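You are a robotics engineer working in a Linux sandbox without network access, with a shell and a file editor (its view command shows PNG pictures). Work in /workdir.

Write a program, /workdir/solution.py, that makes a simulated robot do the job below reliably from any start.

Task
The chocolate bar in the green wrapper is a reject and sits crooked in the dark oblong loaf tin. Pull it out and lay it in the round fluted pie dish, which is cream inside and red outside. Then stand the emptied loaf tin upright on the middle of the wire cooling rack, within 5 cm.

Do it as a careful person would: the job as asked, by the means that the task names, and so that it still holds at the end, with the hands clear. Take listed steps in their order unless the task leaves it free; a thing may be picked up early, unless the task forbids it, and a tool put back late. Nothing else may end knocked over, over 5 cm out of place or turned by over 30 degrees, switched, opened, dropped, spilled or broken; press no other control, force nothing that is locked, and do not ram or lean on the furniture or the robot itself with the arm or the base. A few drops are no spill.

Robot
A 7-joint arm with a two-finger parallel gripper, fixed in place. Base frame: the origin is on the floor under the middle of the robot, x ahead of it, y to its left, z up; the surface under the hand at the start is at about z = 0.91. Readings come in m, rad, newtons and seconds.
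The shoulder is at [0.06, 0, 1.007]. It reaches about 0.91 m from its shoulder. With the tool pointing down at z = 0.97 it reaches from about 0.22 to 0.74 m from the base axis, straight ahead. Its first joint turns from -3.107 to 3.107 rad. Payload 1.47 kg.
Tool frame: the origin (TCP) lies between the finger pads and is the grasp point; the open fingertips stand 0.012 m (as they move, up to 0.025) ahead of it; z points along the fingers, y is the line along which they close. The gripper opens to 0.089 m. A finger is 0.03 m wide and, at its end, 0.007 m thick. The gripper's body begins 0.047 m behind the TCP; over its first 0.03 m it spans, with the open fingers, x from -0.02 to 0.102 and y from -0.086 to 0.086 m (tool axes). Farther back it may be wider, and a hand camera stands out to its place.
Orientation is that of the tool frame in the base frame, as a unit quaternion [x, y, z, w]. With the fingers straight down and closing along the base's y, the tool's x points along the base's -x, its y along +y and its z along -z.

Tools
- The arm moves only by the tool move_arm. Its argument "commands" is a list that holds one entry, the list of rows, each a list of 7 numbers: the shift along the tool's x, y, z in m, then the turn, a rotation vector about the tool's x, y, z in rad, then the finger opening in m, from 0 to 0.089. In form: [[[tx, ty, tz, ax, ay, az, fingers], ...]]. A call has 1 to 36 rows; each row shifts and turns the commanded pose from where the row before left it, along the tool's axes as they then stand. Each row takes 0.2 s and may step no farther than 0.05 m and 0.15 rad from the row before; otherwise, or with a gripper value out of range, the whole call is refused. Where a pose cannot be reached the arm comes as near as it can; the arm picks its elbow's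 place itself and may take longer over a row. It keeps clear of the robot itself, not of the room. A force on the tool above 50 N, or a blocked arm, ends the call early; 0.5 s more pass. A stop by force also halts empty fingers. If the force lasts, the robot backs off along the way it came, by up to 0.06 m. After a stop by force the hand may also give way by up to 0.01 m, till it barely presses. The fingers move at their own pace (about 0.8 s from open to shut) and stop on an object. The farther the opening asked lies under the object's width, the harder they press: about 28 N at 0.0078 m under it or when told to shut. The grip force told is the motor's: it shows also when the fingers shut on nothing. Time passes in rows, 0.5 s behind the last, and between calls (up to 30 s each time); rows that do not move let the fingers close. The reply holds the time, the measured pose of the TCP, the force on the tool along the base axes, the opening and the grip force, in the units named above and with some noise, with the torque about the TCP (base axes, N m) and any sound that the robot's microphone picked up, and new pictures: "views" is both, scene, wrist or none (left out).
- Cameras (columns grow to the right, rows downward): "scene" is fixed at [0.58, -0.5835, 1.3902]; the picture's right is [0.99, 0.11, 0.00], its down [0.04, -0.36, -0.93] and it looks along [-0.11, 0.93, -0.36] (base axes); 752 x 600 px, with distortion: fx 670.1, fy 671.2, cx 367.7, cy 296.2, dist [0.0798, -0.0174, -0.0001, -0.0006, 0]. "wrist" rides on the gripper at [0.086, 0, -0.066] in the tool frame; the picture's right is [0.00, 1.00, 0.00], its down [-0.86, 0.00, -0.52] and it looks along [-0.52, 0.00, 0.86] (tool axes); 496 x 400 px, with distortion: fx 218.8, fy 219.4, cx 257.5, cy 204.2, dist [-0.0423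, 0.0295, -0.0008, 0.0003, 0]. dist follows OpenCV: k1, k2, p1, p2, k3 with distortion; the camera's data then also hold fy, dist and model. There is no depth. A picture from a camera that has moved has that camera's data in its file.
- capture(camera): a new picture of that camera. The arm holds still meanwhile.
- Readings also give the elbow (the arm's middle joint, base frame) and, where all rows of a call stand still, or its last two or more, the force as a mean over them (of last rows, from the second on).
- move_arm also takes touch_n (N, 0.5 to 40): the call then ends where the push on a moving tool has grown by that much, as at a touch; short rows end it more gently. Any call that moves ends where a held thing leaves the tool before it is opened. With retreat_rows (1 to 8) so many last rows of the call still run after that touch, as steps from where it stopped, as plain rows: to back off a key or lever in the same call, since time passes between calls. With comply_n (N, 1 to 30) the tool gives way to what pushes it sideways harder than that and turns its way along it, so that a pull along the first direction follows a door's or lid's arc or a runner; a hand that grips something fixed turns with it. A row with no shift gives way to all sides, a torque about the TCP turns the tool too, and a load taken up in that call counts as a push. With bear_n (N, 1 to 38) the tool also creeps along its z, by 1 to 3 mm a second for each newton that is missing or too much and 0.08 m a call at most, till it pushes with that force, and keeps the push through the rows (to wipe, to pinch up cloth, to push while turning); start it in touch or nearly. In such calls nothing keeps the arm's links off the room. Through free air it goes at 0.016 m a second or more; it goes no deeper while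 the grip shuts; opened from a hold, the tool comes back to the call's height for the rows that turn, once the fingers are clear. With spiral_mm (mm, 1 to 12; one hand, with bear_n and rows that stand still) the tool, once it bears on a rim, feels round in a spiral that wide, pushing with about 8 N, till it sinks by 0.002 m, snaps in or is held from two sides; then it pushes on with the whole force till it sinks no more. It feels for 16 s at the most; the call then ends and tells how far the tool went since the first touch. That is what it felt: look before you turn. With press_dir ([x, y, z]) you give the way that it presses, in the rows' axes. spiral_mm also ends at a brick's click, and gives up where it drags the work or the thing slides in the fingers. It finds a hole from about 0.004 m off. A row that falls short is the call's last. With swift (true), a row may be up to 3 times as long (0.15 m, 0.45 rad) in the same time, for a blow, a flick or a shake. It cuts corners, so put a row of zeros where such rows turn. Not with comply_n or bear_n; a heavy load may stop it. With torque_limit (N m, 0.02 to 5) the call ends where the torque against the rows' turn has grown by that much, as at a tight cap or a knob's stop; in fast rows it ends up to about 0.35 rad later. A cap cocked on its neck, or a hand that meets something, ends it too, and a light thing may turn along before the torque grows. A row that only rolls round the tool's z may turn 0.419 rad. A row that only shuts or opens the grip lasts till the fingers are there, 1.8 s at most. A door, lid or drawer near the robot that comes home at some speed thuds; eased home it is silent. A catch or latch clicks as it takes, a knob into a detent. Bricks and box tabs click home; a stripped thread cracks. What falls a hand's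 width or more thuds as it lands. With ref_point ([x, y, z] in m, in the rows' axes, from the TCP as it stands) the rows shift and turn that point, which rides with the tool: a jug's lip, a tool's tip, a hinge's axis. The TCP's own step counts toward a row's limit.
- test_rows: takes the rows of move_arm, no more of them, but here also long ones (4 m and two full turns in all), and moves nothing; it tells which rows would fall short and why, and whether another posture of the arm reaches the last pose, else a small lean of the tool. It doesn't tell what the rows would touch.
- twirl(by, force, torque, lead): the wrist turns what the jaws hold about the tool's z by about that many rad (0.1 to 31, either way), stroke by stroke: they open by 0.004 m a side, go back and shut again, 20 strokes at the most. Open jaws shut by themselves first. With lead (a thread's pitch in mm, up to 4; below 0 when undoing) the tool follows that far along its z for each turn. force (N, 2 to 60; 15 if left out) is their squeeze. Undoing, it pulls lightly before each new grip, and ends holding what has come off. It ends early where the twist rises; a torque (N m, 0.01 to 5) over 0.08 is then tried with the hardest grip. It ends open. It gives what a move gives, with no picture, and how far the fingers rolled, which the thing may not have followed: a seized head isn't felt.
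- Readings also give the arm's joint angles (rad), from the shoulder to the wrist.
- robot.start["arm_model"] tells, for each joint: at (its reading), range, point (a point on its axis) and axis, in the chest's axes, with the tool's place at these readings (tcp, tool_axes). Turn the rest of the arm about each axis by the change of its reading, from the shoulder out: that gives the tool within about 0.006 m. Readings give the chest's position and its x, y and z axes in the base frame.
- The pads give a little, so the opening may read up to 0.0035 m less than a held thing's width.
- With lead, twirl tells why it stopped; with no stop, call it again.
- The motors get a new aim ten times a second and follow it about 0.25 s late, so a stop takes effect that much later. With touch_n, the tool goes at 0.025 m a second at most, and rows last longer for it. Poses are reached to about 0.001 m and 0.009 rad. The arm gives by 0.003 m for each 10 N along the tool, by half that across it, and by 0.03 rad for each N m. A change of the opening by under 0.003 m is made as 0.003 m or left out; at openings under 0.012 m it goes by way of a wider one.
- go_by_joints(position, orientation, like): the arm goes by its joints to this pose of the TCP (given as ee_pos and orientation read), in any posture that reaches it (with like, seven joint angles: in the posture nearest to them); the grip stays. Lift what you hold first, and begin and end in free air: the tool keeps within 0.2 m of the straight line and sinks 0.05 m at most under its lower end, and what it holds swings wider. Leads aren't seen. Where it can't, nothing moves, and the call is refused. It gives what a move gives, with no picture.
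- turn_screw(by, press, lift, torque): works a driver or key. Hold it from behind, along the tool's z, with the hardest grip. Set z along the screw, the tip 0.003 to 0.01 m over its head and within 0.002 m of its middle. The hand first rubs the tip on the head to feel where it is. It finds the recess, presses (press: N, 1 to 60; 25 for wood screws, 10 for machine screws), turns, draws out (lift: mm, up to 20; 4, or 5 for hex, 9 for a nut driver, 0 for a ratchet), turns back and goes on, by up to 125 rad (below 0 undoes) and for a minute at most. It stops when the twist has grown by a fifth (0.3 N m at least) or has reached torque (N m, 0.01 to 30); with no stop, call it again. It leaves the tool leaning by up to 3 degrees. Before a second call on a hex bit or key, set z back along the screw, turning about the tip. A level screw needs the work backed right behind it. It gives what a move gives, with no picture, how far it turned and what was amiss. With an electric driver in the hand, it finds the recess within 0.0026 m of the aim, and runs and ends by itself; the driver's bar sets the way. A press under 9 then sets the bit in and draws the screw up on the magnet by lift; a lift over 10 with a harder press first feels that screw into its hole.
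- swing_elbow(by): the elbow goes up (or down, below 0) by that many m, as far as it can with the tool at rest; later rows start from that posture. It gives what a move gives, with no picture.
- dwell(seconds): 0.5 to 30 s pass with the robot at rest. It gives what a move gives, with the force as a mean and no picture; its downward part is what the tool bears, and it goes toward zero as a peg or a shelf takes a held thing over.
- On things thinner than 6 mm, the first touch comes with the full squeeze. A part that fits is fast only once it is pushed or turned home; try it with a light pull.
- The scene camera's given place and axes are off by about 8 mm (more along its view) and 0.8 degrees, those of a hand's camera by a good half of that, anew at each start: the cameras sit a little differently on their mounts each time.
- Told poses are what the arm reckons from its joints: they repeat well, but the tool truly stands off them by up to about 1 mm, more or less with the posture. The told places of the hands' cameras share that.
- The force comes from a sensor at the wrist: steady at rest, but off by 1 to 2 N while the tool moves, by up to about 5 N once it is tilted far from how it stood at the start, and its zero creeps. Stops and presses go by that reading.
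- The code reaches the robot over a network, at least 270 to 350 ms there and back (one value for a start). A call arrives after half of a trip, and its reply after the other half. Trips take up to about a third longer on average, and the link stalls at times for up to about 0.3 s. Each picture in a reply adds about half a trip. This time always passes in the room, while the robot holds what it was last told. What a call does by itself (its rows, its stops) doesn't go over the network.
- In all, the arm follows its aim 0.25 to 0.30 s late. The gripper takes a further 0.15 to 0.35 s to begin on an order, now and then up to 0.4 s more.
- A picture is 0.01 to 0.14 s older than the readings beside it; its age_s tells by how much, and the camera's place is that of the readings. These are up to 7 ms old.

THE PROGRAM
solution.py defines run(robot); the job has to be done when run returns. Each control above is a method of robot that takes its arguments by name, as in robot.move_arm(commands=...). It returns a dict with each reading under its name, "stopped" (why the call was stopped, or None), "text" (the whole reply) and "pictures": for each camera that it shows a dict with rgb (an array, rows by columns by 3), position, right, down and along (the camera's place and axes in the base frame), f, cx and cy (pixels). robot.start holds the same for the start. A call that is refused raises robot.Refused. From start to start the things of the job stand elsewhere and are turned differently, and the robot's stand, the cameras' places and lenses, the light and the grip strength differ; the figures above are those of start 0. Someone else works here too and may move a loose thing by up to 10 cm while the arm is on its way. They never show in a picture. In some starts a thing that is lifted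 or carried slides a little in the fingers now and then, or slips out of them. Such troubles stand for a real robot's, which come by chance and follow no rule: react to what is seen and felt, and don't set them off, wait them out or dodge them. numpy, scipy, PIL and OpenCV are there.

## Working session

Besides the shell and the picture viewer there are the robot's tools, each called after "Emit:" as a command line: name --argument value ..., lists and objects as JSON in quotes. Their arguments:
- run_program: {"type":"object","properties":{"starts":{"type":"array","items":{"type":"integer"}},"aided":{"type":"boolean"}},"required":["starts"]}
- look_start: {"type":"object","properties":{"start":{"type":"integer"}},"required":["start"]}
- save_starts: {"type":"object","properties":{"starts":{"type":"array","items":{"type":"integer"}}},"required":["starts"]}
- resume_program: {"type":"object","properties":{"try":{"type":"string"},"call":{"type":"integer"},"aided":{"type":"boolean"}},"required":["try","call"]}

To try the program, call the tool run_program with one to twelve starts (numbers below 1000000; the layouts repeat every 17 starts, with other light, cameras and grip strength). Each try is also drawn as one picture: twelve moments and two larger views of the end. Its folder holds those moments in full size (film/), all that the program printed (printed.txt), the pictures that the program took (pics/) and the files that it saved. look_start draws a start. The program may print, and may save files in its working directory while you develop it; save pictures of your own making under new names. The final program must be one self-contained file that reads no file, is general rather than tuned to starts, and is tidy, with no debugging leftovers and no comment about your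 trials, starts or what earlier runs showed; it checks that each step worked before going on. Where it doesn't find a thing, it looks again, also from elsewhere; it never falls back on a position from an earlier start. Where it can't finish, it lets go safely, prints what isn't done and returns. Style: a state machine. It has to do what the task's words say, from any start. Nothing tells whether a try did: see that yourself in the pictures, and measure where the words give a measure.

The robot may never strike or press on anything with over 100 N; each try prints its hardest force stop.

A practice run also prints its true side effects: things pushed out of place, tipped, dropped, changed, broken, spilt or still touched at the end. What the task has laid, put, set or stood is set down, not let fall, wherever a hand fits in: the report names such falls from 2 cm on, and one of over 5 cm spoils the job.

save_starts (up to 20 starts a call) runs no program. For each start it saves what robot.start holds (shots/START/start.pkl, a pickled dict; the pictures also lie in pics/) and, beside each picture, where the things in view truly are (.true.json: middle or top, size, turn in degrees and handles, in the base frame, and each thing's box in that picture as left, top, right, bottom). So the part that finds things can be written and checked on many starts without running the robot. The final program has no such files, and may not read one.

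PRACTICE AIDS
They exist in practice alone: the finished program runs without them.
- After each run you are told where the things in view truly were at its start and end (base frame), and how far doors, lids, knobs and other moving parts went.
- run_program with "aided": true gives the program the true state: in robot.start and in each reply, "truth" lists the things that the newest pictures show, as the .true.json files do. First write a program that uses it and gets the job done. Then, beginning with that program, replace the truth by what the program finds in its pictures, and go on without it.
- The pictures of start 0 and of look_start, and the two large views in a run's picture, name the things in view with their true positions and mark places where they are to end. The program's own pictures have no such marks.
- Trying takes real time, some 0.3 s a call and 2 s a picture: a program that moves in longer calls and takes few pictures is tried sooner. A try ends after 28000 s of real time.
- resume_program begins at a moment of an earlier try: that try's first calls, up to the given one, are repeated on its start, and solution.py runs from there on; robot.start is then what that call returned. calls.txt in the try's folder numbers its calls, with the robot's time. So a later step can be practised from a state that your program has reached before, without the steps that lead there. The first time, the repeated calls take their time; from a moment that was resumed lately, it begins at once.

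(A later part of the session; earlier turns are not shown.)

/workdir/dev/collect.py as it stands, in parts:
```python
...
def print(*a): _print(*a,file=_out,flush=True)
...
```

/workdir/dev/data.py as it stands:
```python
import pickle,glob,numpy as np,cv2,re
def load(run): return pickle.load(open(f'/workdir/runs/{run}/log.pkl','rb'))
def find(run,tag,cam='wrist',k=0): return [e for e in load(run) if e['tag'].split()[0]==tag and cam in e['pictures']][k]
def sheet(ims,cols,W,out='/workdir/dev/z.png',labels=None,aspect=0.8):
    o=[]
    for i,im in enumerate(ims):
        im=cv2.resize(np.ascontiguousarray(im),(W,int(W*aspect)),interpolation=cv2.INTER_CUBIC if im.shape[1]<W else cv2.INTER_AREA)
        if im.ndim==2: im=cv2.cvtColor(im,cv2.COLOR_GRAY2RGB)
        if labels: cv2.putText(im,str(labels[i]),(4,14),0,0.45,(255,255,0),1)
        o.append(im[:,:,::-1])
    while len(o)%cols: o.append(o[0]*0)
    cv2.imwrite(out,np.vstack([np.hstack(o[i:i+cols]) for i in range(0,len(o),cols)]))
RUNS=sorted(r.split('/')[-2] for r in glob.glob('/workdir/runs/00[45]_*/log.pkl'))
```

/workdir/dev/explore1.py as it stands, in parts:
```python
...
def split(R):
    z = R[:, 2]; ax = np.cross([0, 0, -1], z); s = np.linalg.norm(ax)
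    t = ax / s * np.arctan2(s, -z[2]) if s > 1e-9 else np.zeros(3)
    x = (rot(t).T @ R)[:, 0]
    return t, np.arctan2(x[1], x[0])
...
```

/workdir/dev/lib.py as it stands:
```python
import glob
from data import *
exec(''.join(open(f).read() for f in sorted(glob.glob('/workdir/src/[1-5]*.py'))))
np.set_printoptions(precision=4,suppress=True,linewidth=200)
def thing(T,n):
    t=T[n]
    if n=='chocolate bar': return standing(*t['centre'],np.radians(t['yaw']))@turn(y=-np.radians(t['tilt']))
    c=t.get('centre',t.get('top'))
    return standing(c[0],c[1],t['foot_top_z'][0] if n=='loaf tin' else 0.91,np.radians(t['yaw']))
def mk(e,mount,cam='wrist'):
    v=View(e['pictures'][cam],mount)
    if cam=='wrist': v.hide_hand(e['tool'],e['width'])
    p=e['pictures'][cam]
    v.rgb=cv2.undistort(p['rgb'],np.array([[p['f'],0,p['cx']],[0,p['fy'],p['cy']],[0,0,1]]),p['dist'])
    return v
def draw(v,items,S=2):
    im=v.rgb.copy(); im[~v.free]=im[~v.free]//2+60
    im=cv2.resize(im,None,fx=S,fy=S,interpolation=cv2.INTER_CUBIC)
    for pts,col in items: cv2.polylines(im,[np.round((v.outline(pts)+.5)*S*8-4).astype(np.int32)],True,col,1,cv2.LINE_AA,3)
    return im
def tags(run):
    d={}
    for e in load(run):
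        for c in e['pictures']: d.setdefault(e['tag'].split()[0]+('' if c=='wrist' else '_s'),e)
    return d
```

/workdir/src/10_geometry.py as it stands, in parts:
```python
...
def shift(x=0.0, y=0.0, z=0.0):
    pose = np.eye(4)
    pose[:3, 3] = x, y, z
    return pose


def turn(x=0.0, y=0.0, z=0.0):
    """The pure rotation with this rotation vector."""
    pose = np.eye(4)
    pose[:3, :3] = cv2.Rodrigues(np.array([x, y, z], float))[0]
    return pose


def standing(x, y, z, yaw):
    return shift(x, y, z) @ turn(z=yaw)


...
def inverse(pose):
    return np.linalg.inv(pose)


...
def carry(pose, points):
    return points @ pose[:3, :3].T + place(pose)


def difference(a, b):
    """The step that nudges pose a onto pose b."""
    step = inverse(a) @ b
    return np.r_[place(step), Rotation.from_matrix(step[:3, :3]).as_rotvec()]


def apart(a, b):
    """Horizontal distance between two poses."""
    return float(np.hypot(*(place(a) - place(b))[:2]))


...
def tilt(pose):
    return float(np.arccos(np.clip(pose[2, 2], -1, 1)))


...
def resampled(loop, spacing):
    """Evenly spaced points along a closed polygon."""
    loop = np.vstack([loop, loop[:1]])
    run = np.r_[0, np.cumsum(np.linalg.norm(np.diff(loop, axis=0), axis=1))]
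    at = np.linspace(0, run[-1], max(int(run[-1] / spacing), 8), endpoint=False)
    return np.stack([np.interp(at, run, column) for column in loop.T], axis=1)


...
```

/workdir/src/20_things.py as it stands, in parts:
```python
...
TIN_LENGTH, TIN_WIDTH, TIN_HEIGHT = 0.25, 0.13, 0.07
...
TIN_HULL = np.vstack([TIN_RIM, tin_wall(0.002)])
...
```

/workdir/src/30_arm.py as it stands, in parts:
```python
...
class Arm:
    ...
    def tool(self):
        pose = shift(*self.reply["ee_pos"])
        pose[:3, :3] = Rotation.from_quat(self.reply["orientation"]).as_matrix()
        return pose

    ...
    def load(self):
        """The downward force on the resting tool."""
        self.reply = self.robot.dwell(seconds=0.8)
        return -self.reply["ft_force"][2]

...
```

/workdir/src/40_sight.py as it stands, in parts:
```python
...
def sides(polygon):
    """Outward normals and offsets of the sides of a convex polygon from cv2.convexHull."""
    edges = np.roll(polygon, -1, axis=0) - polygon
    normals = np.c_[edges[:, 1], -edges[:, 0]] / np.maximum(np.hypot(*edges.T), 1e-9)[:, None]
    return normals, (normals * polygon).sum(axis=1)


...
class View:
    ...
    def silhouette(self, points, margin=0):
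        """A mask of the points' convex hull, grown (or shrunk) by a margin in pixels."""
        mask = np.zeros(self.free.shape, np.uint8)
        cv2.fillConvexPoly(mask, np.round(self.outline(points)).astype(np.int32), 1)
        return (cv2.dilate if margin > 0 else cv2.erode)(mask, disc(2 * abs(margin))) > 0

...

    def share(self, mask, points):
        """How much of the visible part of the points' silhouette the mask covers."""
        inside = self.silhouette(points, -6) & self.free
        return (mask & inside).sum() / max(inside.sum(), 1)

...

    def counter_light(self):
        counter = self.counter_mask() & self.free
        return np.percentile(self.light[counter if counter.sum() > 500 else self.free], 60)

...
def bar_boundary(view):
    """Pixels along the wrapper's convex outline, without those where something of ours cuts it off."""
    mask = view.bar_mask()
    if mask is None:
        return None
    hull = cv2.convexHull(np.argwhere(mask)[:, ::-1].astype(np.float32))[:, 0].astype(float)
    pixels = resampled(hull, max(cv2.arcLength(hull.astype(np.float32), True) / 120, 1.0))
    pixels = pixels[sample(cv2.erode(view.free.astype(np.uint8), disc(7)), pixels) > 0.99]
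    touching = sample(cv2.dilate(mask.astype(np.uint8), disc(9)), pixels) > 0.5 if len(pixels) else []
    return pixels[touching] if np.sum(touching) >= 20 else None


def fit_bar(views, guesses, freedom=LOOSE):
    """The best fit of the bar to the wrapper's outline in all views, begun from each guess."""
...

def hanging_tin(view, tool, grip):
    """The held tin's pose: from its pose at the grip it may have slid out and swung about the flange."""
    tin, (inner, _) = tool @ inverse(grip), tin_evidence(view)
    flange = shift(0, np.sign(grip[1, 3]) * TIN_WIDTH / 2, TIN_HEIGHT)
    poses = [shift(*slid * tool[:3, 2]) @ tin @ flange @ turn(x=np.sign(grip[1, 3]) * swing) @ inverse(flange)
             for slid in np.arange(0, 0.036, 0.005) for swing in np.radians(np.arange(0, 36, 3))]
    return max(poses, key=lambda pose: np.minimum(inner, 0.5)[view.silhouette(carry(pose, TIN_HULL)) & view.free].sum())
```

Emit:
run_program --starts '[136,137,144,146]'

```text
start 136: the program ran to its end; ended at 219 s after 120 calls; force stops 0; side effects: none; picture: runs/007_start136/film.png
truly, at the start (base frame, m): chocolate bar middle [0.293, 0.373, 0.964], turned 130.0 degrees; pie dish top [0.246, 0.68, 0.917], turned 138.0 degrees; loaf tin middle [0.307, 0.356, 0.945], turned -141.0 degrees; rack top [0.636, 0.243, 0.928], turned -42.0 degrees
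truly, at the end (base frame, m): chocolate bar middle [0.246, 0.677, 0.924], turned -135.0 degrees; pie dish top [0.246, 0.68, 0.917], turned 138.0 degrees; loaf tin middle [0.635, 0.241, 0.963], turned 139.0 degrees; pie dish middle [0.246, 0.68, 0.932], turned 138.0 degrees; cooker-side drawer middle [0.195, 0.52, 0.771], slid to 0.0 (shut 0.0, open 0.38)
truly, parts that move: corner drawer slides from 0 (shut) to 380 (open) mm: 0 at the start, 0 to 0 on the way, 0 at the end; cooker-side drawer slides from 0 (shut) to 380 (open) mm: 0 at the start, 0 to 0 on the way, 0 at the end; cooker oven dial turns from 0 (shut) to 260 (open) degrees: 0 at the start, 0 to 0 on the way, 0 at the end; cooker front right knob turns from 180 (shut) to 0 (open) degrees: 180 at the start, 180 to 180 on the way, 180 at the end
The tin isn't where it was; looking again.
Done: the bar lies in the dish and the tin stands on the middle of the rack.

start 137: the program ran to its end; ended at 157 s after 99 calls; force stops 0; side effects: none; picture: runs/007_start137/film.png
truly, at the start (base frame, m): chocolate bar middle [0.591, 0.525, 0.919], turned -137.0 degrees; pie dish top [0.678, 0.216, 0.917], turned -176.0 degrees; loaf tin middle [0.37, 0.056, 0.945], turned -97.0 degrees; rack top [0.575, -0.308, 0.928], turned -89.0 degrees; cooker-side drawer middle [0.456, 0.18, 0.771], slid to 0.0 (shut 0.0, open 0.38); pie dish middle [0.678, 0.216, 0.932], turned -176.0 degrees; cooker oven dial middle [0.298, 0.442, 0.857], turned to 0.0 degrees (shut 0.0, open 260.0)
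truly, at the end (base frame, m): chocolate bar middle [0.591, 0.525, 0.919], turned -137.0 degrees; pie dish top [0.678, 0.216, 0.917], turned -176.0 degrees; loaf tin middle [0.37, 0.056, 0.945], turned -97.0 degrees; rack top [0.575, -0.308, 0.928], turned -89.0 degrees; pie dish middle [0.678, 0.216, 0.932], turned -176.0 degrees; cooker-side drawer middle [0.456, 0.18, 0.771], slid to 0.0 (shut 0.0, open 0.38)
truly, parts that move: cooker-side drawer slides from 0 (shut) to 380 (open) mm: 0 at the start, 0 to 0 on the way, 0 at the end; cooker oven dial turns from 0 (shut) to 260 (open) degrees: 0 at the start, 0 to 0 on the way, 0 at the end; cooker front right knob turns from 180 (shut) to 0 (open) degrees: 180 at the start, 180 to 180 on the way, 180 at the end; cooker back left knob turns from 180 (shut) to 0 (open) degrees: 180 at the start, 180 to 180 on the way, 180 at the end; cooker back right knob turns from 180 (shut) to 0 (open) degrees: 180 at the start, 180 to 180 on the way, 180 at the end
There is no room or reach to grip the bar.
There is no room or reach to grip the bar.
There is no room or reach to grip the bar.
There is no room or reach to grip the bar.
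There is no room or reach to grip the bar.
There is no room or reach to grip the bar.
There is no room or reach to grip the bar.
There is no room or reach to grip the bar.
Not done: the chocolate bar isn't known to lie in the pie dish.
Not done: the loaf tin isn't known to stand on the middle of the rack.

start 144: the program ran to its end; ended at 319 s after 163 calls; force stops 0; side effects: none; picture: runs/007_start144/film.png
truly, at the start (base frame, m): chocolate bar middle [0.466, -0.02, 0.964], turned -91.0 degrees; pie dish top [0.51, 0.258, 0.917], turned 0.0 degrees; loaf tin middle [0.468, 0.001, 0.945], turned -1.0 degrees; rack top [0.429, -0.239, 0.928], turned -1.0 degrees; pie dish middle [0.51, 0.258, 0.932], turned 0.0 degrees
truly, at the end (base frame, m): chocolate bar middle [0.509, 0.265, 0.924], turned -75.0 degrees; pie dish top [0.51, 0.258, 0.917], turned 0.0 degrees; loaf tin middle [0.416, 0.069, 0.945], turned -1.0 degrees; rack top [0.429, -0.239, 0.928], turned -1.0 degrees; cooling rack middle [0.429, -0.239, 0.919], turned -1.0 degrees; pie dish middle [0.51, 0.258, 0.932], turned 0.0 degrees; corner drawer middle [0.455, -0.185, 0.77], slid to 0.0 (shut 0.0, open 0.38); cooker-side drawer middle [0.456, 0.18, 0.771], slid to 0.0 (shut 0.0, open 0.38)
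truly, parts that move: cooker oven dial turns from 0 (shut) to 260 (open) degrees: 0 at the start, 0 to 0 on the way, 0 at the end; corner drawer slides from 0 (shut) to 380 (open) mm: 0 at the start, 0 to 0 on the way, 0 at the end; cooker-side drawer slides from 0 (shut) to 380 (open) mm: 0 at the start, 0 to 0 on the way, 0 at the end; cooker front right knob turns from 180 (shut) to 0 (open) degrees: 180 at the start, 180 to 180 on the way, 180 at the end
The fingers didn't get round the tin's wall; looking again.
The tin isn't where it was; looking again.
The tin isn't where it was; looking again.
The tin isn't where it was; looking again.
The tin isn't where it was; looking again.
The tin isn't where it was; looking again.
The tin isn't where it was; looking again.
The tin isn't where it was; looking again.
Not done: the loaf tin isn't known to stand on the middle of the rack.

start 146: the program ran to its end; ended at 199 s after 109 calls; force stops 0; side effects: none; picture: runs/007_start146/film.png
truly, at the start (base frame, m): chocolate bar middle [0.21, 0.338, 0.964], turned -141.0 degrees; pie dish top [0.305, 0.61, 0.917], turned 134.0 degrees; loaf tin middle [0.227, 0.352, 0.945], turned -51.0 degrees; rack top [0.643, 0.234, 0.928], turned -45.0 degrees; cooling rack middle [0.643, 0.234, 0.919], turned -45.0 degrees
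truly, at the end (base frame, m): chocolate bar middle [0.309, 0.614, 0.924], turned -127.0 degrees; pie dish top [0.305, 0.61, 0.917], turned 134.0 degrees; loaf tin middle [0.646, 0.238, 0.963], turned -45.0 degrees; pie dish middle [0.305, 0.61, 0.932], turned 134.0 degrees; cooker-side drawer middle [0.265, 0.52, 0.771], slid to 0.0 (shut 0.0, open 0.38); cooling rack middle [0.643, 0.234, 0.919], turned -45.0 degrees; corner drawer middle [0.523, 0.262, 0.77], slid to 0.0 (shut 0.0, open 0.38)
truly, parts that move: cooker-side drawer slides from 0 (shut) to 380 (open) mm: 0 at the start, 0 to 0 on the way, 0 at the end; cooker oven dial turns from 0 (shut) to 260 (open) degrees: 0 at the start, 0 to 0 on the way, 0 at the end; corner drawer slides from 0 (shut) to 380 (open) mm: 0 at the start, 0 to 0 on the way, 0 at the end; microwave power dial turns from -60 (shut) to 60 (open) degrees: 60 at the start, 60 to 60 on the way, 60 at the end; microwave timer dial turns from 0 (shut) to 270 (open) degrees: 0 at the start, 0 to 0 on the way, 0 at the end
Done: the bar lies in the dish and the tin stands on the middle of the rack.
```

```bash
cd /workdir && cut -c1-210 runs/007_start136/out.txt | head -120; echo ======; grep -E "fit_bar|bar_grip|fit_dish" runs/007_start137/out.txt | head; echo =====; awk '/== TAKE_TIN/{c++} c>=1&&c<=2' runs/007_start144/out.txt | cut -c1-200
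```

```text
== SURVEY
  open 0.089 0.0888 None
  travel True [0.4575 0.0147 1.2598] [-0.24 -0.33  0.    1.65  0.    1.62 -2.02] t4.4 j[ 0.01 -0.35 -0.14  1.65  0.32  1.59 -1.91] F[0.7, 0.4, -1.1] w0.0888 
  pic 0 wrist
  travel True [0.3307 0.2915 1.2598] [ 0.55 -0.33  0.    1.65  0.    1.62 -2.02] t7.6 j[ 0.64 -0.34 -0.04  1.64  0.37  1.61 -1.95] F[0.4, -0.9, -0.5] w0.0888 
  pic 1 wrist
  travel True [0.0453 0.3975 1.2598] [ 1.33 -0.33  0.    1.65  0.    1.62 -2.02] t10.3 j[ 1.67 -0.35 -0.21  1.65  0.29  1.58 -1.89] F[0.1, -1.2, 0.4] w0.0888 
  pic 2 wrist
   search loaf tin 3 0.85 (0.3050 0.3500 0.9100 h41.0 t0.0)
   search pie dish 3 0.65 (0.2500 0.6700 0.9100 h0.0 t0.0)
   search cooling rack 3 0.82 (0.6250 0.2450 0.9100 h139.0 t0.0)
== CALIBRATE
  travel True [0.3703 0.3447 1.1624] [ 0.72  0.18  0.    1.24  0.    1.9  -2.33] t15.7 j[ 0.59  0.18  0.16  1.24  0.18  1.89 -2.26] F[-0.4, -0.4, 0.4] w0.0888 
  pic 3 wrist
   search loaf tin 1 0.73 (0.3100 0.3550 0.9100 h40.0 t0.0)
    fit_tin 0.88 (0.3069 0.3500 0.9100 h40.4 t0.0) 
  travel True [0.3676 0.3254 1.1624] [ 0.66  0.05  0.    1.42  0.    1.8  -2.07] t18.4 j[ 0.56  0.05  0.12  1.42  0.23  1.8  -2.03] F[-0.9, -0.7, 0.3] w0.0888 
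  pic 4 wrist
  travel True [0.2867 0.2877 1.1624] [ 0.82 -0.54  0.    2.06  0.    1.38 -0.43] t22.0 j[ 0.87 -0.54 -0.02  2.05  0.1   1.38 -0.41] F[0.2, 0.4, -0.6] w0.0888 
  pic 5 wrist
  travel True [0.2434 0.3658 1.1624] [ 1.29 -0.23  0.    1.75  0.    1.6   1.51] t25.8 j[ 1.01 -0.23  0.22  1.75 -0.22  1.59  1.46] F[0.2, 0.6, -0.2] w0.0888 
  pic 6 wrist
    fit_tin 0.88 (0.3073 0.3553 0.9100 h40.5 t0.0) [ 0.0032 -0.0007  0.0016  0.0013  0.0073  0.0019]
    fit_tin 0.88 (0.3073 0.3553 0.9100 h40.5 t0.0) [ 0.0032 -0.0007  0.0016  0.0013  0.0073  0.0019]
== INSPECT_BAR
  travel True [0.1653 0.5951 1.1957] [1.53 0.25 0.   1.2  0.   1.38 1.47] t29.1 j[ 1.67  0.26 -0.2   1.2  -0.27  1.38  1.44] F[1.1, 0.3, -0.9] w0.0888 
  pic 7 wrist
   search pie dish 1 0.63 (0.2500 0.6750 0.9100 h0.0 t0.0)
    fit_dish 0.90 (0.2465 0.6786 0.9100 h0.0 t0.0) 
  pic 8 scene
  travel True [0.1873 0.5458 1.1224] [1.46 0.27 0.   1.29 0.   1.55 1.43] t32.5 j[ 1.61  0.28 -0.2   1.29 -0.21  1.53  1.4 ] F[0.5, 0.3, -0.4] w0.0888 
  pic 9 wrist
  travel True [0.2364 0.3998 1.1224] [ 1.32 -0.09  0.    1.71  0.    1.59  1.8 ] t34.6 j[ 1.14 -0.09  0.15  1.71 -0.25  1.58  1.8 ] F[-0.5, 1.2, 0.0] w0.0888 
  pic 10 wrist
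  go True [ 0. -0.  1. -0. -0.  2.]  t37.5 j[ 1.15 -0.32  0.16  1.93 -0.21  1.59  1.8 ] F[0.1, 0.9, -0.2] w0.0888 
  pic 11 wrist
    fit_bar 0.88 (0.2928 0.3720 0.9644 h130.8 t35.8) 
  travel True [0.2634 0.4039 1.1624] [1.25 0.07 0.   1.4  0.   1.8  2.07] t40.8 j[ 1.08  0.07  0.17  1.39 -0.25  1.81  2.05] F[-0.3, 1.2, -0.5] w0.0888 
  pic 12 wrist
   search loaf tin 1 0.73 (0.3100 0.3600 0.9100 h40.0 t0.0)
    fit_tin 0.89 (0.3074 0.3554 0.9100 h40.5 t0.0) 
== TAKE_BAR
    bar_grip (array([ 0.    ,  0.    , -0.0064,  0.5455,  0.    , -3.0939]), 0.089)
  open 0.089 0.0888 None
  travel True [0.3228 0.3391 1.1139] [ 0.74 -0.18  0.    1.85  0.    1.48  1.61] t45.3 j[ 0.97 -0.18 -0.18  1.82  0.24  1.49  1.62] F[-0.6, -0.4, -0.2] w0.0888 
  go True [-0.  0. -1.  1. -1.  2.]  t47.8 j[ 0.97 -0.18 -0.14  2.05  0.26  1.26  1.61] F[-0.5, -0.7, 0.2] w0.0888 
  pic 13 wrist
    fit_bar 0.77 (0.2925 0.3722 0.9634 h130.4 t35.4) 
  go True [ 1.  0.  0.  5.  5. -4.]  t50.7 j[ 0.97 -0.19 -0.12  2.13  0.27  1.17  1.63] F[0.2, -0.4, 0.7] w0.0888 
  go True [-0.  0. -0. -0. -2. -0.] 4 t53.8 j[ 0.98 -0.15 -0.09  2.23  0.29  1.02  1.61] F[0.0, -0.2, 0.0] w0.0888 
  open 0.0 0.0757 None
== CARRY_BAR
  go True [ 0. -1. -0. -6.  1. -1.]  t59.7 j[ 0.96 -0.21 -0.08  2.03  0.26  1.26  1.68] F[-0.3, -0.3, -1.2] w0.0757 
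  go True [-0.  0.  1. -1. -6. -2.]  t65.2 j[ 1.26  0.61  0.17  1.07 -0.32  1.19  0.69] F[0.7, -0.1, -2.2] w0.0757 
  pic 14 wrist
    fit_bar 0.78 (0.2458 0.6779 1.0383 h-135.4 t0.9) 
    fit_dish 0.87 (0.2470 0.6779 0.9100 h0.0 t0.0) 
    share 0.000
== LAY_BAR
  go True [ 1.  0. -1.  3.  3.  7.]  t68.5 j[ 1.25  0.61  0.16  1.24 -0.34  1.03  0.72] F[0.9, 0.7, -1.7] w0.0757 
  pic 15 wrist
    share 0.006
  go False [-12.   0.  29.  -2.  -1.  -0.] 4 t73.9 j[ 1.24  0.64  0.15  1.34 -0.36  0.91  0.75] F[0.5, 0.0, -0.4] w0.0757 stopped in row 20: the force on the tool changed by as much 
  open 0.089 0.0888 None
  go True [-0.  1.  1.  0. -0. -0.]  t78.7 j[ 1.25  0.49  0.18  1.32 -0.33  1.07  0.74] F[0.7, 0.7, -0.9] w0.0888 
  open 0.089 0.0888 None
== INSPECT_BAR
  go True [ 0. -1.  0.  0. -0. -0.]  t82.8 j[ 1.29  0.56  0.19  0.95 -0.32  1.37  0.67] F[1.0, 0.2, -1.2] w0.0888 
  travel True [0.187  0.6015 1.2023] [1.44 0.29 0.   1.11 0.   1.4  0.75] t84.9 j[ 1.47  0.29 -0.05  1.12 -0.18  1.39  0.74] F[0.9, 0.5, -0.8] w0.0888 
  pic 16 wrist
   search pie dish 1 0.58 (0.2500 0.6750 0.9100 h0.0 t0.0)
    fit_dish 0.92 (0.2467 0.6786 0.9100 h0.0 t0.0) 
  travel True [0.211  0.6235 1.1224] [1.37 0.41 0.   1.13 0.   1.35 0.37] t87.1 j[ 1.36  0.41  0.    1.13 -0.1   1.34  0.37] F[0.3, 0.1, -0.6] w0.0888 
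  pic 17 wrist
  pic 18 wrist
  go True [-1.  0.  1. -0.  0. -0.]  t91.2 j[ 1.26  0.32 -0.01  1.27 -0.06  1.29  0.26] F[0.1, 0.3, -0.6] w0.0888 
  pic 19 wrist
    fit_bar 0.97 (0.2458 0.6764 0.9239 h45.7 t6.9) 
== INSPECT_TIN
  travel True [0.5206 0.2208 1.2506] [ 0.5  -0.09  0.    1.46  0.    1.39  0.4 ] t95.3 j[ 0.39 -0.09  0.1   1.46 -0.1   1.38  0.39] F[1.1, 0.6, -0.7] w0.0888 
  pic 20 wrist
   search cooling rack 1 0.80 (0.6350 0.2400 0.9100 h139.0 t0.0)
  travel True [0.2557 0.3151 1.1624] [ 1.1  -0.53  0.    2.05  0.    1.38  0.43] t99.2 j[ 1.02 -0.53  0.04  2.05 -0.08  1.37  0.4 ] F[0.6, 0.3, -0.8] w0.0888 
  pic 21 wrist
   search loaf tin 1 0.80 (0.3050 0.3550 0.9100 h40.0 t0.0)
    fit_tin 1.00 (0.3073 0.3554 0.9100 h40.4 t0.0) 
== TAKE_TIN
  open 0.045 0.0453 None
  travel True [0.3838 0.2656 1.1133] [ 0.44 -0.15  0.    1.83  0.    1.57 -0.24] t105.6 j[ 0.55 -0.15 -0.08  1.8   0.38  1.58 -0.25] F[0.0, -1.0, 0.0] w0.0453 
  go True [-0.  0. -0. -1.  3. -4.]  t108.2 j[ 0.58 -0.18 -0.02  2.08  0.41  1.32 -0.26] F[0.1, -1.1, -0.2] w0.0453 
  pic 22 wrist
   search loaf tin 1 0.38 (0.2400 0.3850 0.9100 h20.0 t0.0)
  open 0.045 0.0453 None
  go True [ 0.  1.  1. -0.  0.  0.]  t113.8 j[ 0.54 -0.15 -0.07  1.82  0.38  1.57 -0.25] F[0.4, -0.9, -0.2] w0.0453 
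  open 0.089 0.0888 None
== INSPECT_TIN
  go True [-0. -1. -1. -0.  0.  0.]  t118.2 j[ 0.53 -0.15 -0.07  1.8   0.38  1.59 -0.25] F[0.3, -1.0, -0.2] w0.0888 
  travel True [0.5452 0.1815 1.2506] [ 0.3  -0.06  0.    1.43  0.    1.39 -0.4 ] t119.7 j[ 0.44 -0.06 -0.12  1.42  0.11  1.39 -0.39] F[0.6, 0.2, -0.6] w0.0888 
  pic 23 wrist
   search cooling rack 1 0.81 (0.6350 0.2400 0.9100 h139.0 t0.0)
  travel True [0.231  0.3201 1.1624] [ 1.   -0.55  0.    2.06  0.    1.39 -0.43] t123.6 j[ 1.   -0.55  0.    2.06  0.12  1.39 -0.44] F[0.1, 0.0, -0.7] w0.0888 
  pic 24 wrist
   search loaf tin 1 0.70 (0.2350 0.3800 0.9100 h43.0 t0.0)
    fit_tin 0.83 (0.2360 0.3824 0.9100 h42.5 t0.0) 
== TAKE_TIN
  open 0.045 0.0453 None
  travel True [0.3157 0.2954 1.1133] [ 0.59 -0.29  0.    1.97  0.    1.53 -0.13] t129.2 j[ 0.84 -0.29 -0.18  1.94  0.35  1.52 -0.1 ] F[-0.7, -1.1, 0.4] w0.0453 
  go True [-0.  1.  1. -5.  1.  5.]  t131.7 j[ 0.86 -0.3  -0.12  2.21  0.39  1.25 -0.13] F[-0.5, -0.9, 0.3] w0.0453 
  pic 25 wrist
   search loaf tin 1 0.44 (0.2350 0.3800 0.9100 h43.0 t0.0)
  go True [-0. -0. -0.  3.  3.  2.] 5 t137.1 j[ 0.88 -0.24 -0.06  2.35  0.44  1.06 -0.15] F[-0.3, -0.8, 0.2] w0.0453 
  pic 26 wrist
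    share 0.003
  open 0.0 0.0099 None
== CARRY_TIN
  go True [-0. -0.  0. -6. -1. -2.]  t143.2 j[ 0.86 -0.3  -0.06  2.2   0.4   1.24 -0.06] F[-0.2, -1.1, -4.1] w0.0099 
    load 3.70
  pic 27 wrist
    hanging (0.2361 0.3827 0.9811 h42.4 t0.4) nominal (0.2361 0.3827 0.9811 h42.4 t0.4)
    load 3.80
======
    fit_dish 0.99 (0.6801 0.2152 0.9100 h0.0 t0.0) 
    fit_bar 0.96 (0.5929 0.5263 0.9146 h42.5 t2.1) 
    bar_grip None
    fit_dish 0.98 (0.6791 0.2151 0.9100 h0.0 t0.0) 
    fit_bar 0.95 (0.5928 0.5263 0.9154 h42.4 t1.9) 
    bar_grip None
    fit_dish 0.98 (0.6794 0.2150 0.9100 h0.0 t0.0) 
    fit_bar 0.95 (0.5929 0.5265 0.9149 h42.4 t1.8) 
    bar_grip None
    fit_dish 0.98 (0.6795 0.2152 0.9100 h0.0 t0.0) 
=====
== TAKE_TIN
  open 0.045 0.0448 None
  travel True [ 0.465  -0.1169  1.1133] [-0.51 -0.07  0.    1.72  0.    1.68 -0.46] t109.0 j[-0.08 -0.07 -0.4   1.69  0.34  1.68 -0.44] F[-0.1, 0.6, 0.2] w0.0448 
  go True [-0.  2. -1.  1.  3.  0.]  t111.5 j[-0.04 -0.13 -0.34  2.01  0.34  1.41 -0.43] F[-0.6, -0.1, 0.1] w0.0448 
  pic 22 wrist
   search loaf tin 1 0.39 (0.4700 -0.0000 0.9100 h-2.0 t0.0)
  go True [ 0. -0.  0.  1.  3.  0.] 5 t116.8 j[-0.02 -0.11 -0.31  2.18  0.37  1.22 -0.45] F[-0.2, 0.3, 0.1] w0.0448 
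  pic 23 wrist
    share 0.500
  open 0.045 0.0448 None
  go True [ 0. -0.  0.  0. -0.  0.]  t121.8 j[-0.06 -0.12 -0.35  1.95  0.33  1.47 -0.44] F[-0.1, 0.1, 0.0] w0.0448 
  open 0.089 0.0888 None
== INSPECT_TIN
  go True [ 0. -0. -0.  2.  0.  2.]  t126.4 j[-0.06 -0.11 -0.35  1.74  0.34  1.66 -0.38] F[-0.1, 0.2, 0.1] w0.0888 
  travel True [ 0.3719 -0.2226  1.2624] [-0.7  -0.35  0.    1.6   0.    1.64 -0.42] t129.0 j[-0.64 -0.35 -0.03  1.61  0.1   1.64 -0.39] F[-0.1, 0.0, 0.0] w0.0888 
  pic 24 wrist
   search cooling rack 1 0.58 (0.4300 -0.2400 0.9100 h-2.0 t0.0)
  travel True [ 0.4052 -0.0185  1.1624] [-0.14 -0.61  0.    2.1   0.    1.41 -0.44] t132.6 j[-0.08 -0.61 -0.04  2.1   0.09  1.4  -0.41] F[-0.2, 0.1, 0.2] w0.0888 
  pic 25 wrist
   search loaf tin 1 0.69 (0.4200 0.0700 0.9100 h-2.0 t0.0)
    fit_tin 0.92 (0.4164 0.0686 0.9100 h-1.2 t0.0) 
  travel True [0.3586 0.0378 1.1624] [ 0.01 -0.75  0.    2.18  0.    1.47 -0.46] t135.4 j[ 0.09 -0.75 -0.03  2.18  0.09  1.46 -0.42] F[-0.7, 0.1, -0.3] w0.0888 
  pic 26 wrist
   search loaf tin 1 0.71 (0.4200 0.0700 0.9100 h-2.0 t0.0)
    fit_tin 0.97 (0.4158 0.0686 0.9100 h-1.1 t0.0) 
== TAKE_TIN
  open 0.045 0.0451 None
  travel True [ 0.4136 -0.0493  1.1133] [-0.43 -0.32  0.    1.98  0.    1.64 -0.37] t140.7 j[-0.17 -0.32 -0.18  1.95  0.32  1.64 -0.32] F[0.3, 0.2, -0.1] w0.0451 
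  go True [ 0. -0.  0. -1.  2. -0.]  t143.2 j[-0.14 -0.37 -0.12  2.25  0.35  1.37 -0.33] F[0.2, 0.2, 0.1] w0.0451 
  pic 27 wrist
   search loaf tin 1 0.32 (0.4650 0.1250 0.9100 h85.0 t0.0)
  open 0.045 0.0451 None
  go True [ 1.  0. -0.  2. -2.  2.]  t149.2 j[-0.17 -0.33 -0.19  1.97  0.32  1.62 -0.33] F[0.2, 0.3, -0.4] w0.0451 
  open 0.089 0.0884 None
== INSPECT_TIN
  go True [-0. -0.  0.  0. -0.  0.]  t153.7 j[-0.16 -0.32 -0.19  1.95  0.32  1.64 -0.32] F[0.1, 0.0, -0.3] w0.0884 
  travel True [ 0.367  -0.2222  1.2624] [-0.71 -0.37  0.    1.62  0.    1.65 -0.42] t155.4 j[-0.65 -0.36 -0.03  1.61  0.1   1.65 -0.39] F[-0.1, 0.3, -0.3] w0.0884 
  pic 28 wrist
   search cooling rack 1 0.59 (0.4300 -0.2400 0.9100 h-2.0 t0.0)
  travel True [0.4109 0.0881 1.1624] [ 0.16 -0.56  0.    2.07  0.    1.39 -0.43] t158.7 j[ 0.19 -0.56 -0.01  2.06  0.11  1.39 -0.43] F[0.1, 0.2, -0.3] w0.0884 
  pic 29 wrist
   search loaf tin 1 0.71 (0.4200 0.0700 0.9100 h-2.0 t0.0)
    fit_tin 0.99 (0.4163 0.0693 0.9100 h-1.0 t0.0) 
  travel True [0.3586 0.0383 1.1624] [ 0.01 -0.75  0.    2.18  0.    1.47 -0.46] t162.3 j[ 0.1  -0.75 -0.04  2.18  0.09  1.47 -0.42] F[0.2, 0.1, 0.0] w0.0884 
  pic 30 wrist
   search loaf tin 1 0.71 (0.4200 0.0700 0.9100 h-2.0 t0.0)
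    fit_tin 0.96 (0.4160 0.0685 0.9100 h-1.0 t0.0) 
```

```bash
cd /workdir && for s in 136 146; do awk '/== CARRY_TIN/{c++} c>=1' runs/007_start$s/out.txt | grep -E "==|hanging|load|share|fit_|search|stopped" | cut -c1-150; done
```

```text
== CARRY_TIN
    load 3.70
    hanging (0.2361 0.3827 0.9811 h42.4 t0.4) nominal (0.2361 0.3827 0.9811 h42.4 t0.4)
    load 3.80
    hanging (0.2806 0.3666 0.9807 h33.6 t0.2) nominal (0.2806 0.3666 0.9807 h33.6 t0.2)
    load 3.80
    hanging (0.3248 0.3508 0.9812 h23.4 t0.3) nominal (0.3248 0.3508 0.9812 h23.4 t0.3)
    load 4.40
    hanging (0.3697 0.3350 0.9803 h14.7 t0.2) nominal (0.3697 0.3350 0.9803 h14.7 t0.2)
    load 4.30
    hanging (0.4135 0.3190 0.9812 h5.1 t0.5) nominal (0.4135 0.3190 0.9812 h5.1 t0.5)
    load 4.50
    hanging (0.4576 0.3035 0.9799 h-4.0 t0.4) nominal (0.4576 0.3035 0.9799 h-4.0 t0.4)
    load 4.00
    hanging (0.5014 0.2872 0.9805 h-13.0 t0.2) nominal (0.5014 0.2872 0.9805 h-13.0 t0.2)
    load 4.50
    hanging (0.5471 0.2721 0.9805 h-22.7 t0.3) nominal (0.5471 0.2721 0.9805 h-22.7 t0.3)
    load 4.50
    hanging (0.5910 0.2551 0.9798 h-31.8 t0.3) nominal (0.5910 0.2551 0.9798 h-31.8 t0.3)
    load 4.40
    hanging (0.6344 0.2406 0.9803 h-41.1 t0.3) nominal (0.6344 0.2406 0.9803 h-41.1 t0.3)
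    load 4.70
    share 0.004
== SET_TIN
  go False [-0. 11. 26. -0. -6.  3.] 7 t194.4 j[ 0.49  0.12 -0.2   1.97  0.34  0.75  0.79] F[0.8, -0.2, -2.3] w0.0099 stopped in row 21: the force on 
== INSPECT_TIN
   search cooling rack 1 0.57 (0.6350 0.2400 0.9100 h139.0 t0.0)
   search loaf tin 1 0.76 (0.6350 0.2400 0.9279 h140.0 t0.0)
    fit_tin 0.92 (0.6354 0.2403 0.9280 h139.6 t0.0) 
== INSPECT_BAR
   search pie dish 1 0.55 (0.2500 0.6750 0.9100 h0.0 t0.0)
    fit_dish 0.92 (0.2468 0.6787 0.9100 h0.0 t0.0) 
    fit_bar 0.96 (0.2454 0.6759 0.9241 h45.6 t6.3) 
== CARRY_TIN
    load 4.00
    hanging (0.2316 0.3549 0.9429 h129.2 t5.6) nominal (0.2269 0.3509 0.9816 h129.3 t0.4)
    load 4.00
    hanging (0.2707 0.3352 0.9658 h129.7 t5.7) nominal (0.2737 0.3375 0.9814 h129.7 t0.3)
    load 4.00
    hanging (0.3204 0.3253 0.9818 h130.3 t0.5) nominal (0.3204 0.3253 0.9818 h130.3 t0.5)
    load 4.00
    hanging (0.3670 0.3122 0.9811 h131.5 t0.4) nominal (0.3670 0.3122 0.9811 h131.5 t0.4)
    load 4.20
    hanging (0.4128 0.2993 0.9809 h131.5 t0.3) nominal (0.4128 0.2993 0.9809 h131.5 t0.3)
    load 4.10
    hanging (0.4590 0.2859 0.9802 h132.6 t0.2) nominal (0.4590 0.2859 0.9802 h132.6 t0.2)
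    load 3.80
    hanging (0.5060 0.2741 0.9803 h133.1 t0.3) nominal (0.5060 0.2741 0.9803 h133.1 t0.3)
    load 4.10
    hanging (0.5515 0.2610 0.9815 h133.6 t0.2) nominal (0.5515 0.2610 0.9815 h133.6 t0.2)
    load 4.10
    hanging (0.5987 0.2475 0.9791 h134.3 t0.3) nominal (0.5987 0.2475 0.9791 h134.3 t0.3)
    load 4.00
    hanging (0.6451 0.2349 0.9800 h134.9 t0.1) nominal (0.6451 0.2349 0.9800 h134.9 t0.1)
    load 4.30
    share 0.006
== SET_TIN
  go False [  1. -13.  28.  -0.   4.   3.] 7 t173.9 j[ 1.35  0.3  -1.16  1.92  0.66  0.84 -2.49] F[-0.5, -0.1, -2.2] w0.0103 stopped in row 20: the fo
== INSPECT_TIN
   search cooling rack 1 0.49 (0.6400 0.2350 0.9100 h135.0 t0.0)
   search loaf tin 1 0.78 (0.6500 0.2350 0.9308 h135.0 t0.0)
    fit_tin 0.98 (0.6466 0.2374 0.9280 h135.8 t0.0) 
== INSPECT_BAR
   search pie dish 1 0.67 (0.3050 0.6100 0.9100 h0.0 t0.0)
    fit_dish 0.98 (0.3049 0.6095 0.9100 h0.0 t0.0) 
    fit_bar 0.95 (0.3082 0.6140 0.9221 h53.7 t6.7) 
```

View /workdir/runs/007_start136/film.png

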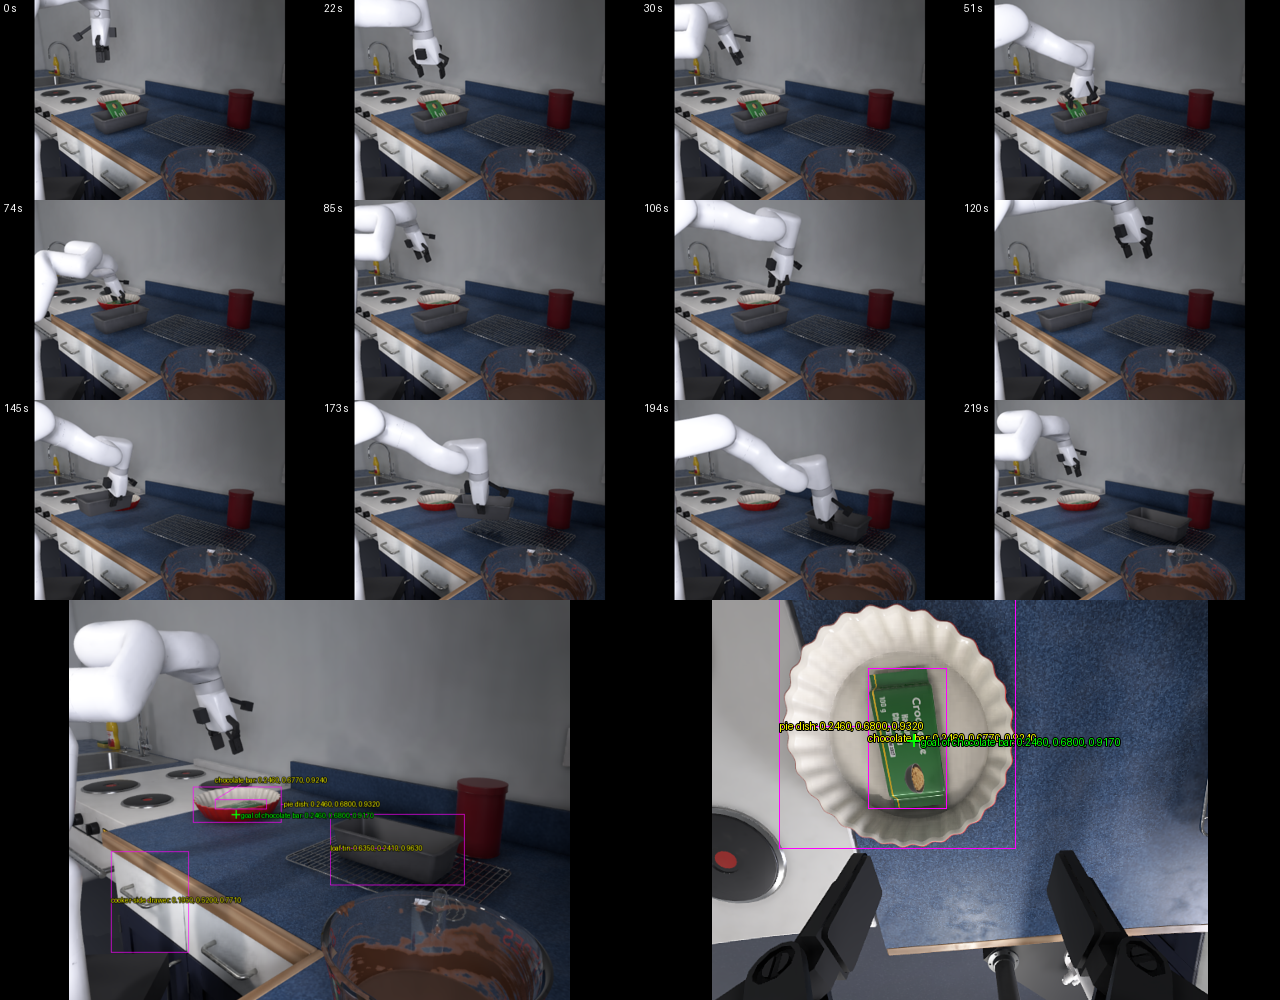

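```bash
cd /workdir && python3 - <<'E'
s=open('src/40_sight.py').read()
a=s.index('def hanging_tin')
s=s[:a].rstrip()+'\n'
s=s.replace('''    def counter_light(self):''','''    def colour_mask(self):
        """What is too blue, red or brown to be the tin."""
        return np.abs(cv2.blur(self.blueness, (3, 3))) > 0.24

    def counter_light(self):''')
s=s.replace('''    def share(self, mask, points):
        """How much of the visible part of the points' silhouette the mask covers."""
        inside = self.silhouette(points, -6) & self.free
''','''    def share(self, mask, *shapes):
        """How much the mask covers of the visible area that lies within all of these shapes."""
        inside = np.all([self.free] + [self.silhouette(points, -6) for points in shapes], axis=0)
''')
s=s.replace('''    pixels = resampled(hull, max(cv2.arcLength(hull.astype(np.float32), True) / 120, 1.0))
''','''    pixels = resampled(hull, max(cv2.arcLength(hull.astype(np.float32), True) / 120, 1.0))
    normals, offsets = sides(hull)
    pixels += GROW * normals[(pixels @ normals.T - offsets).argmax(axis=1)]
''')
open('src/40_sight.py','w').write(s)
E
cd dev; cat > t5.py <<'E'
from lib import *
import lib
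from multiprocessing import Pool
M=pickle.load(open('mounts.pkl','rb'))
K=np.array([1e3]*3+[57.3]*3)
def one(r):
    D=tags(r); m=M[r]; out=[]
    for g in (0,.4,.8):
        lib.GROW=g
        bar=thing(D['tinA']['truth'],'chocolate bar'); V=[mk(D['bar'],m),mk(D['tinC'],m)] if '18' not in r else [mk(D['bar'],m),mk(D['barhover'],m)]
        b=fit_bar(V,[bar]); b2=fit_bar(V+[mk(D['barhover'],m)],[b.pose])
        t=D['dish2']['truth']['chocolate bar']; fl=standing(*t['centre'],np.radians(t['yaw'])); b3=fit_bar([mk(D['dish2'],m)],[fl])
        out.append(np.r_[(difference(bar,b.pose)*K)[[0,1,2,4]],b.support,(difference(bar,b2.pose)*K)[[0,1,2,4]],b2.support,(difference(fl,b3.pose)*K)[2],tilt(b3.pose)*57.3,b3.support])
    return out
cv2.setNumThreads(1)
R=np.array(Pool(2).map(one,RUNS))
np.set_printoptions(precision=2)
for k in range(3): print('mean',R[:,k].mean(0),'\nstd ',R[:,k].std(0),'\nmin ',R[:,k].min(0))
E
OMP_NUM_THREADS=1 python3 t5.py; cat > t4.py <<'E'
from lib import *
M=pickle.load(open('mounts.pkl','rb'))
def sag(tool,grip,slid,swing):
    tin=tool@inverse(grip); side=np.sign(grip[1,3]); flange=shift(0,side*TIN_WIDTH/2,TIN_HEIGHT)
    return shift(*slid*tool[:3,2])@tin@flange@turn(x=side*swing)@inverse(flange)
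for r in RUNS[3:]:
    o=r[9:].ljust(3); m=M[r]
    for e in load(r):
        t=e['tag'].split()[0]
        if 'wrist' not in e['pictures']: continue
        if t=='tin': exp=thing(e['truth'],'loaf tin')
        if t in('tinhover3','tinat'):
            v=mk(e,m); o+=' | %s mv%2.0f %.3f'%(t[3:],apart(exp,thing(e['truth'],'loaf tin'))*1e3,v.share(v.colour_mask(),carry(exp,TIN_HULL)))
            grip=inverse(exp)@e['tool']
        if t in('tinlift','overrack'):
            v=mk(e,m); p=e['tool']@inverse(grip)
            o+=' | %s T%.0f '%(t,e['truth']['loaf tin'].get('tilt',0))+' '.join('%.3f'%v.share(v.colour_mask(),carry(p,TIN_HULL),carry(sag(e['tool'],grip,a,b),TIN_HULL)) for a,b in[(.02,.1),(.025,.12)])
    print(o)
E
python3 t4.py
```

```text
mean [ 0.85  0.21  2.17 -0.43  0.88 -0.23  0.1   0.1   0.46  0.85  2.68  8.87  0.99] 
std  [ 0.92  0.51  2.08  1.06  0.03  0.47  0.35  1.28  1.12  0.06 15.99  4.28  0.01] 
min  [-1.02 -0.84 -3.22 -1.91  0.85 -1.14 -0.41 -3.19 -1.06  0.74 -5.87  3.49  0.97]
mean [ 1.75  0.22  4.01 -0.51  0.88  0.11  0.08  0.97  0.69  0.85  6.25  6.83  0.99] 
std  [ 1.04  0.52  2.01  1.1   0.03  0.49  0.34  1.04  1.13  0.06 18.11  4.43  0.01] 
min  [-0.73 -0.81 -0.44 -1.83  0.84 -0.81 -0.48 -0.42 -0.73  0.75 -2.96  1.92  0.97]
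mean [ 2.62  0.24  5.83 -0.61  0.88  0.44  0.06  1.81  0.93  0.85  9.61  5.42  0.99] 
std  [ 1.22  0.54  2.02  1.17  0.03  0.51  0.34  1.01  1.21  0.06 18.71  4.17  0.01] 
min  [-0.5  -0.75  2.4  -1.97  0.84 -0.56 -0.53  0.17 -1.33  0.74 -0.07  1.96  0.97]
18  | hover3 mv91 0.382 | hover3 mv 0 0.000 | at mv 0 0.000 | tinlift T3 0.000 0.000 | overrack T0 0.000 0.000
19  | hover3 mv 0 0.000 | at mv 0 0.000 | tinlift T4 0.009 0.009 | overrack T4 0.003 0.003
20  | hover3 mv 0 0.000 | at mv 0 0.000 | tinlift T3 0.000 0.000 | overrack T4 0.000 0.000
21  | hover3 mv89 0.662 | hover3 mv 0 0.000 | at mv 0 0.000 | tinlift T4 0.001 0.001 | overrack T5 0.000 0.000
24  | hover3 mv52 0.420 | hover3 mv 0 0.000 | at mv 0 0.007 | tinlift T3 0.000 0.000 | overrack T3 0.000 0.000
25  | hover3 mv 0 0.000 | at mv 0 0.000 | tinlift T4 0.000 0.000 | overrack T5 0.000 0.000
27  | hover3 mv 0 0.000 | at mv 0 0.000 | tinlift T4 0.000 0.000 | overrack T4 0.000 0.000
28  | hover3 mv 0 0.000 | at mv 0 0.000 | tinlift T4 0.000 0.000 | overrack T4 0.000 0.000
29  | hover3 mv69 0.509 | hover3 mv 0 0.000 | at mv 0 0.000 | tinlift T4 0.000 0.000 | overrack T3 0.000 0.000
30  | hover3 mv 0 0.000 | at mv 0 0.000 | tinlift T4 0.000 0.000 | overrack T4 0.000 0.000
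32  | hover3 mv 0 0.000 | at mv 0 0.000 | tinlift T19 0.076 0.064 | overrack T21 0.103 0.090
33  | hover3 mv94 0.025 | hover3 mv 0 0.000 | at mv 0 0.000 | tinlift T3 0.000 0.000 | overrack T4 0.000 0.000
```

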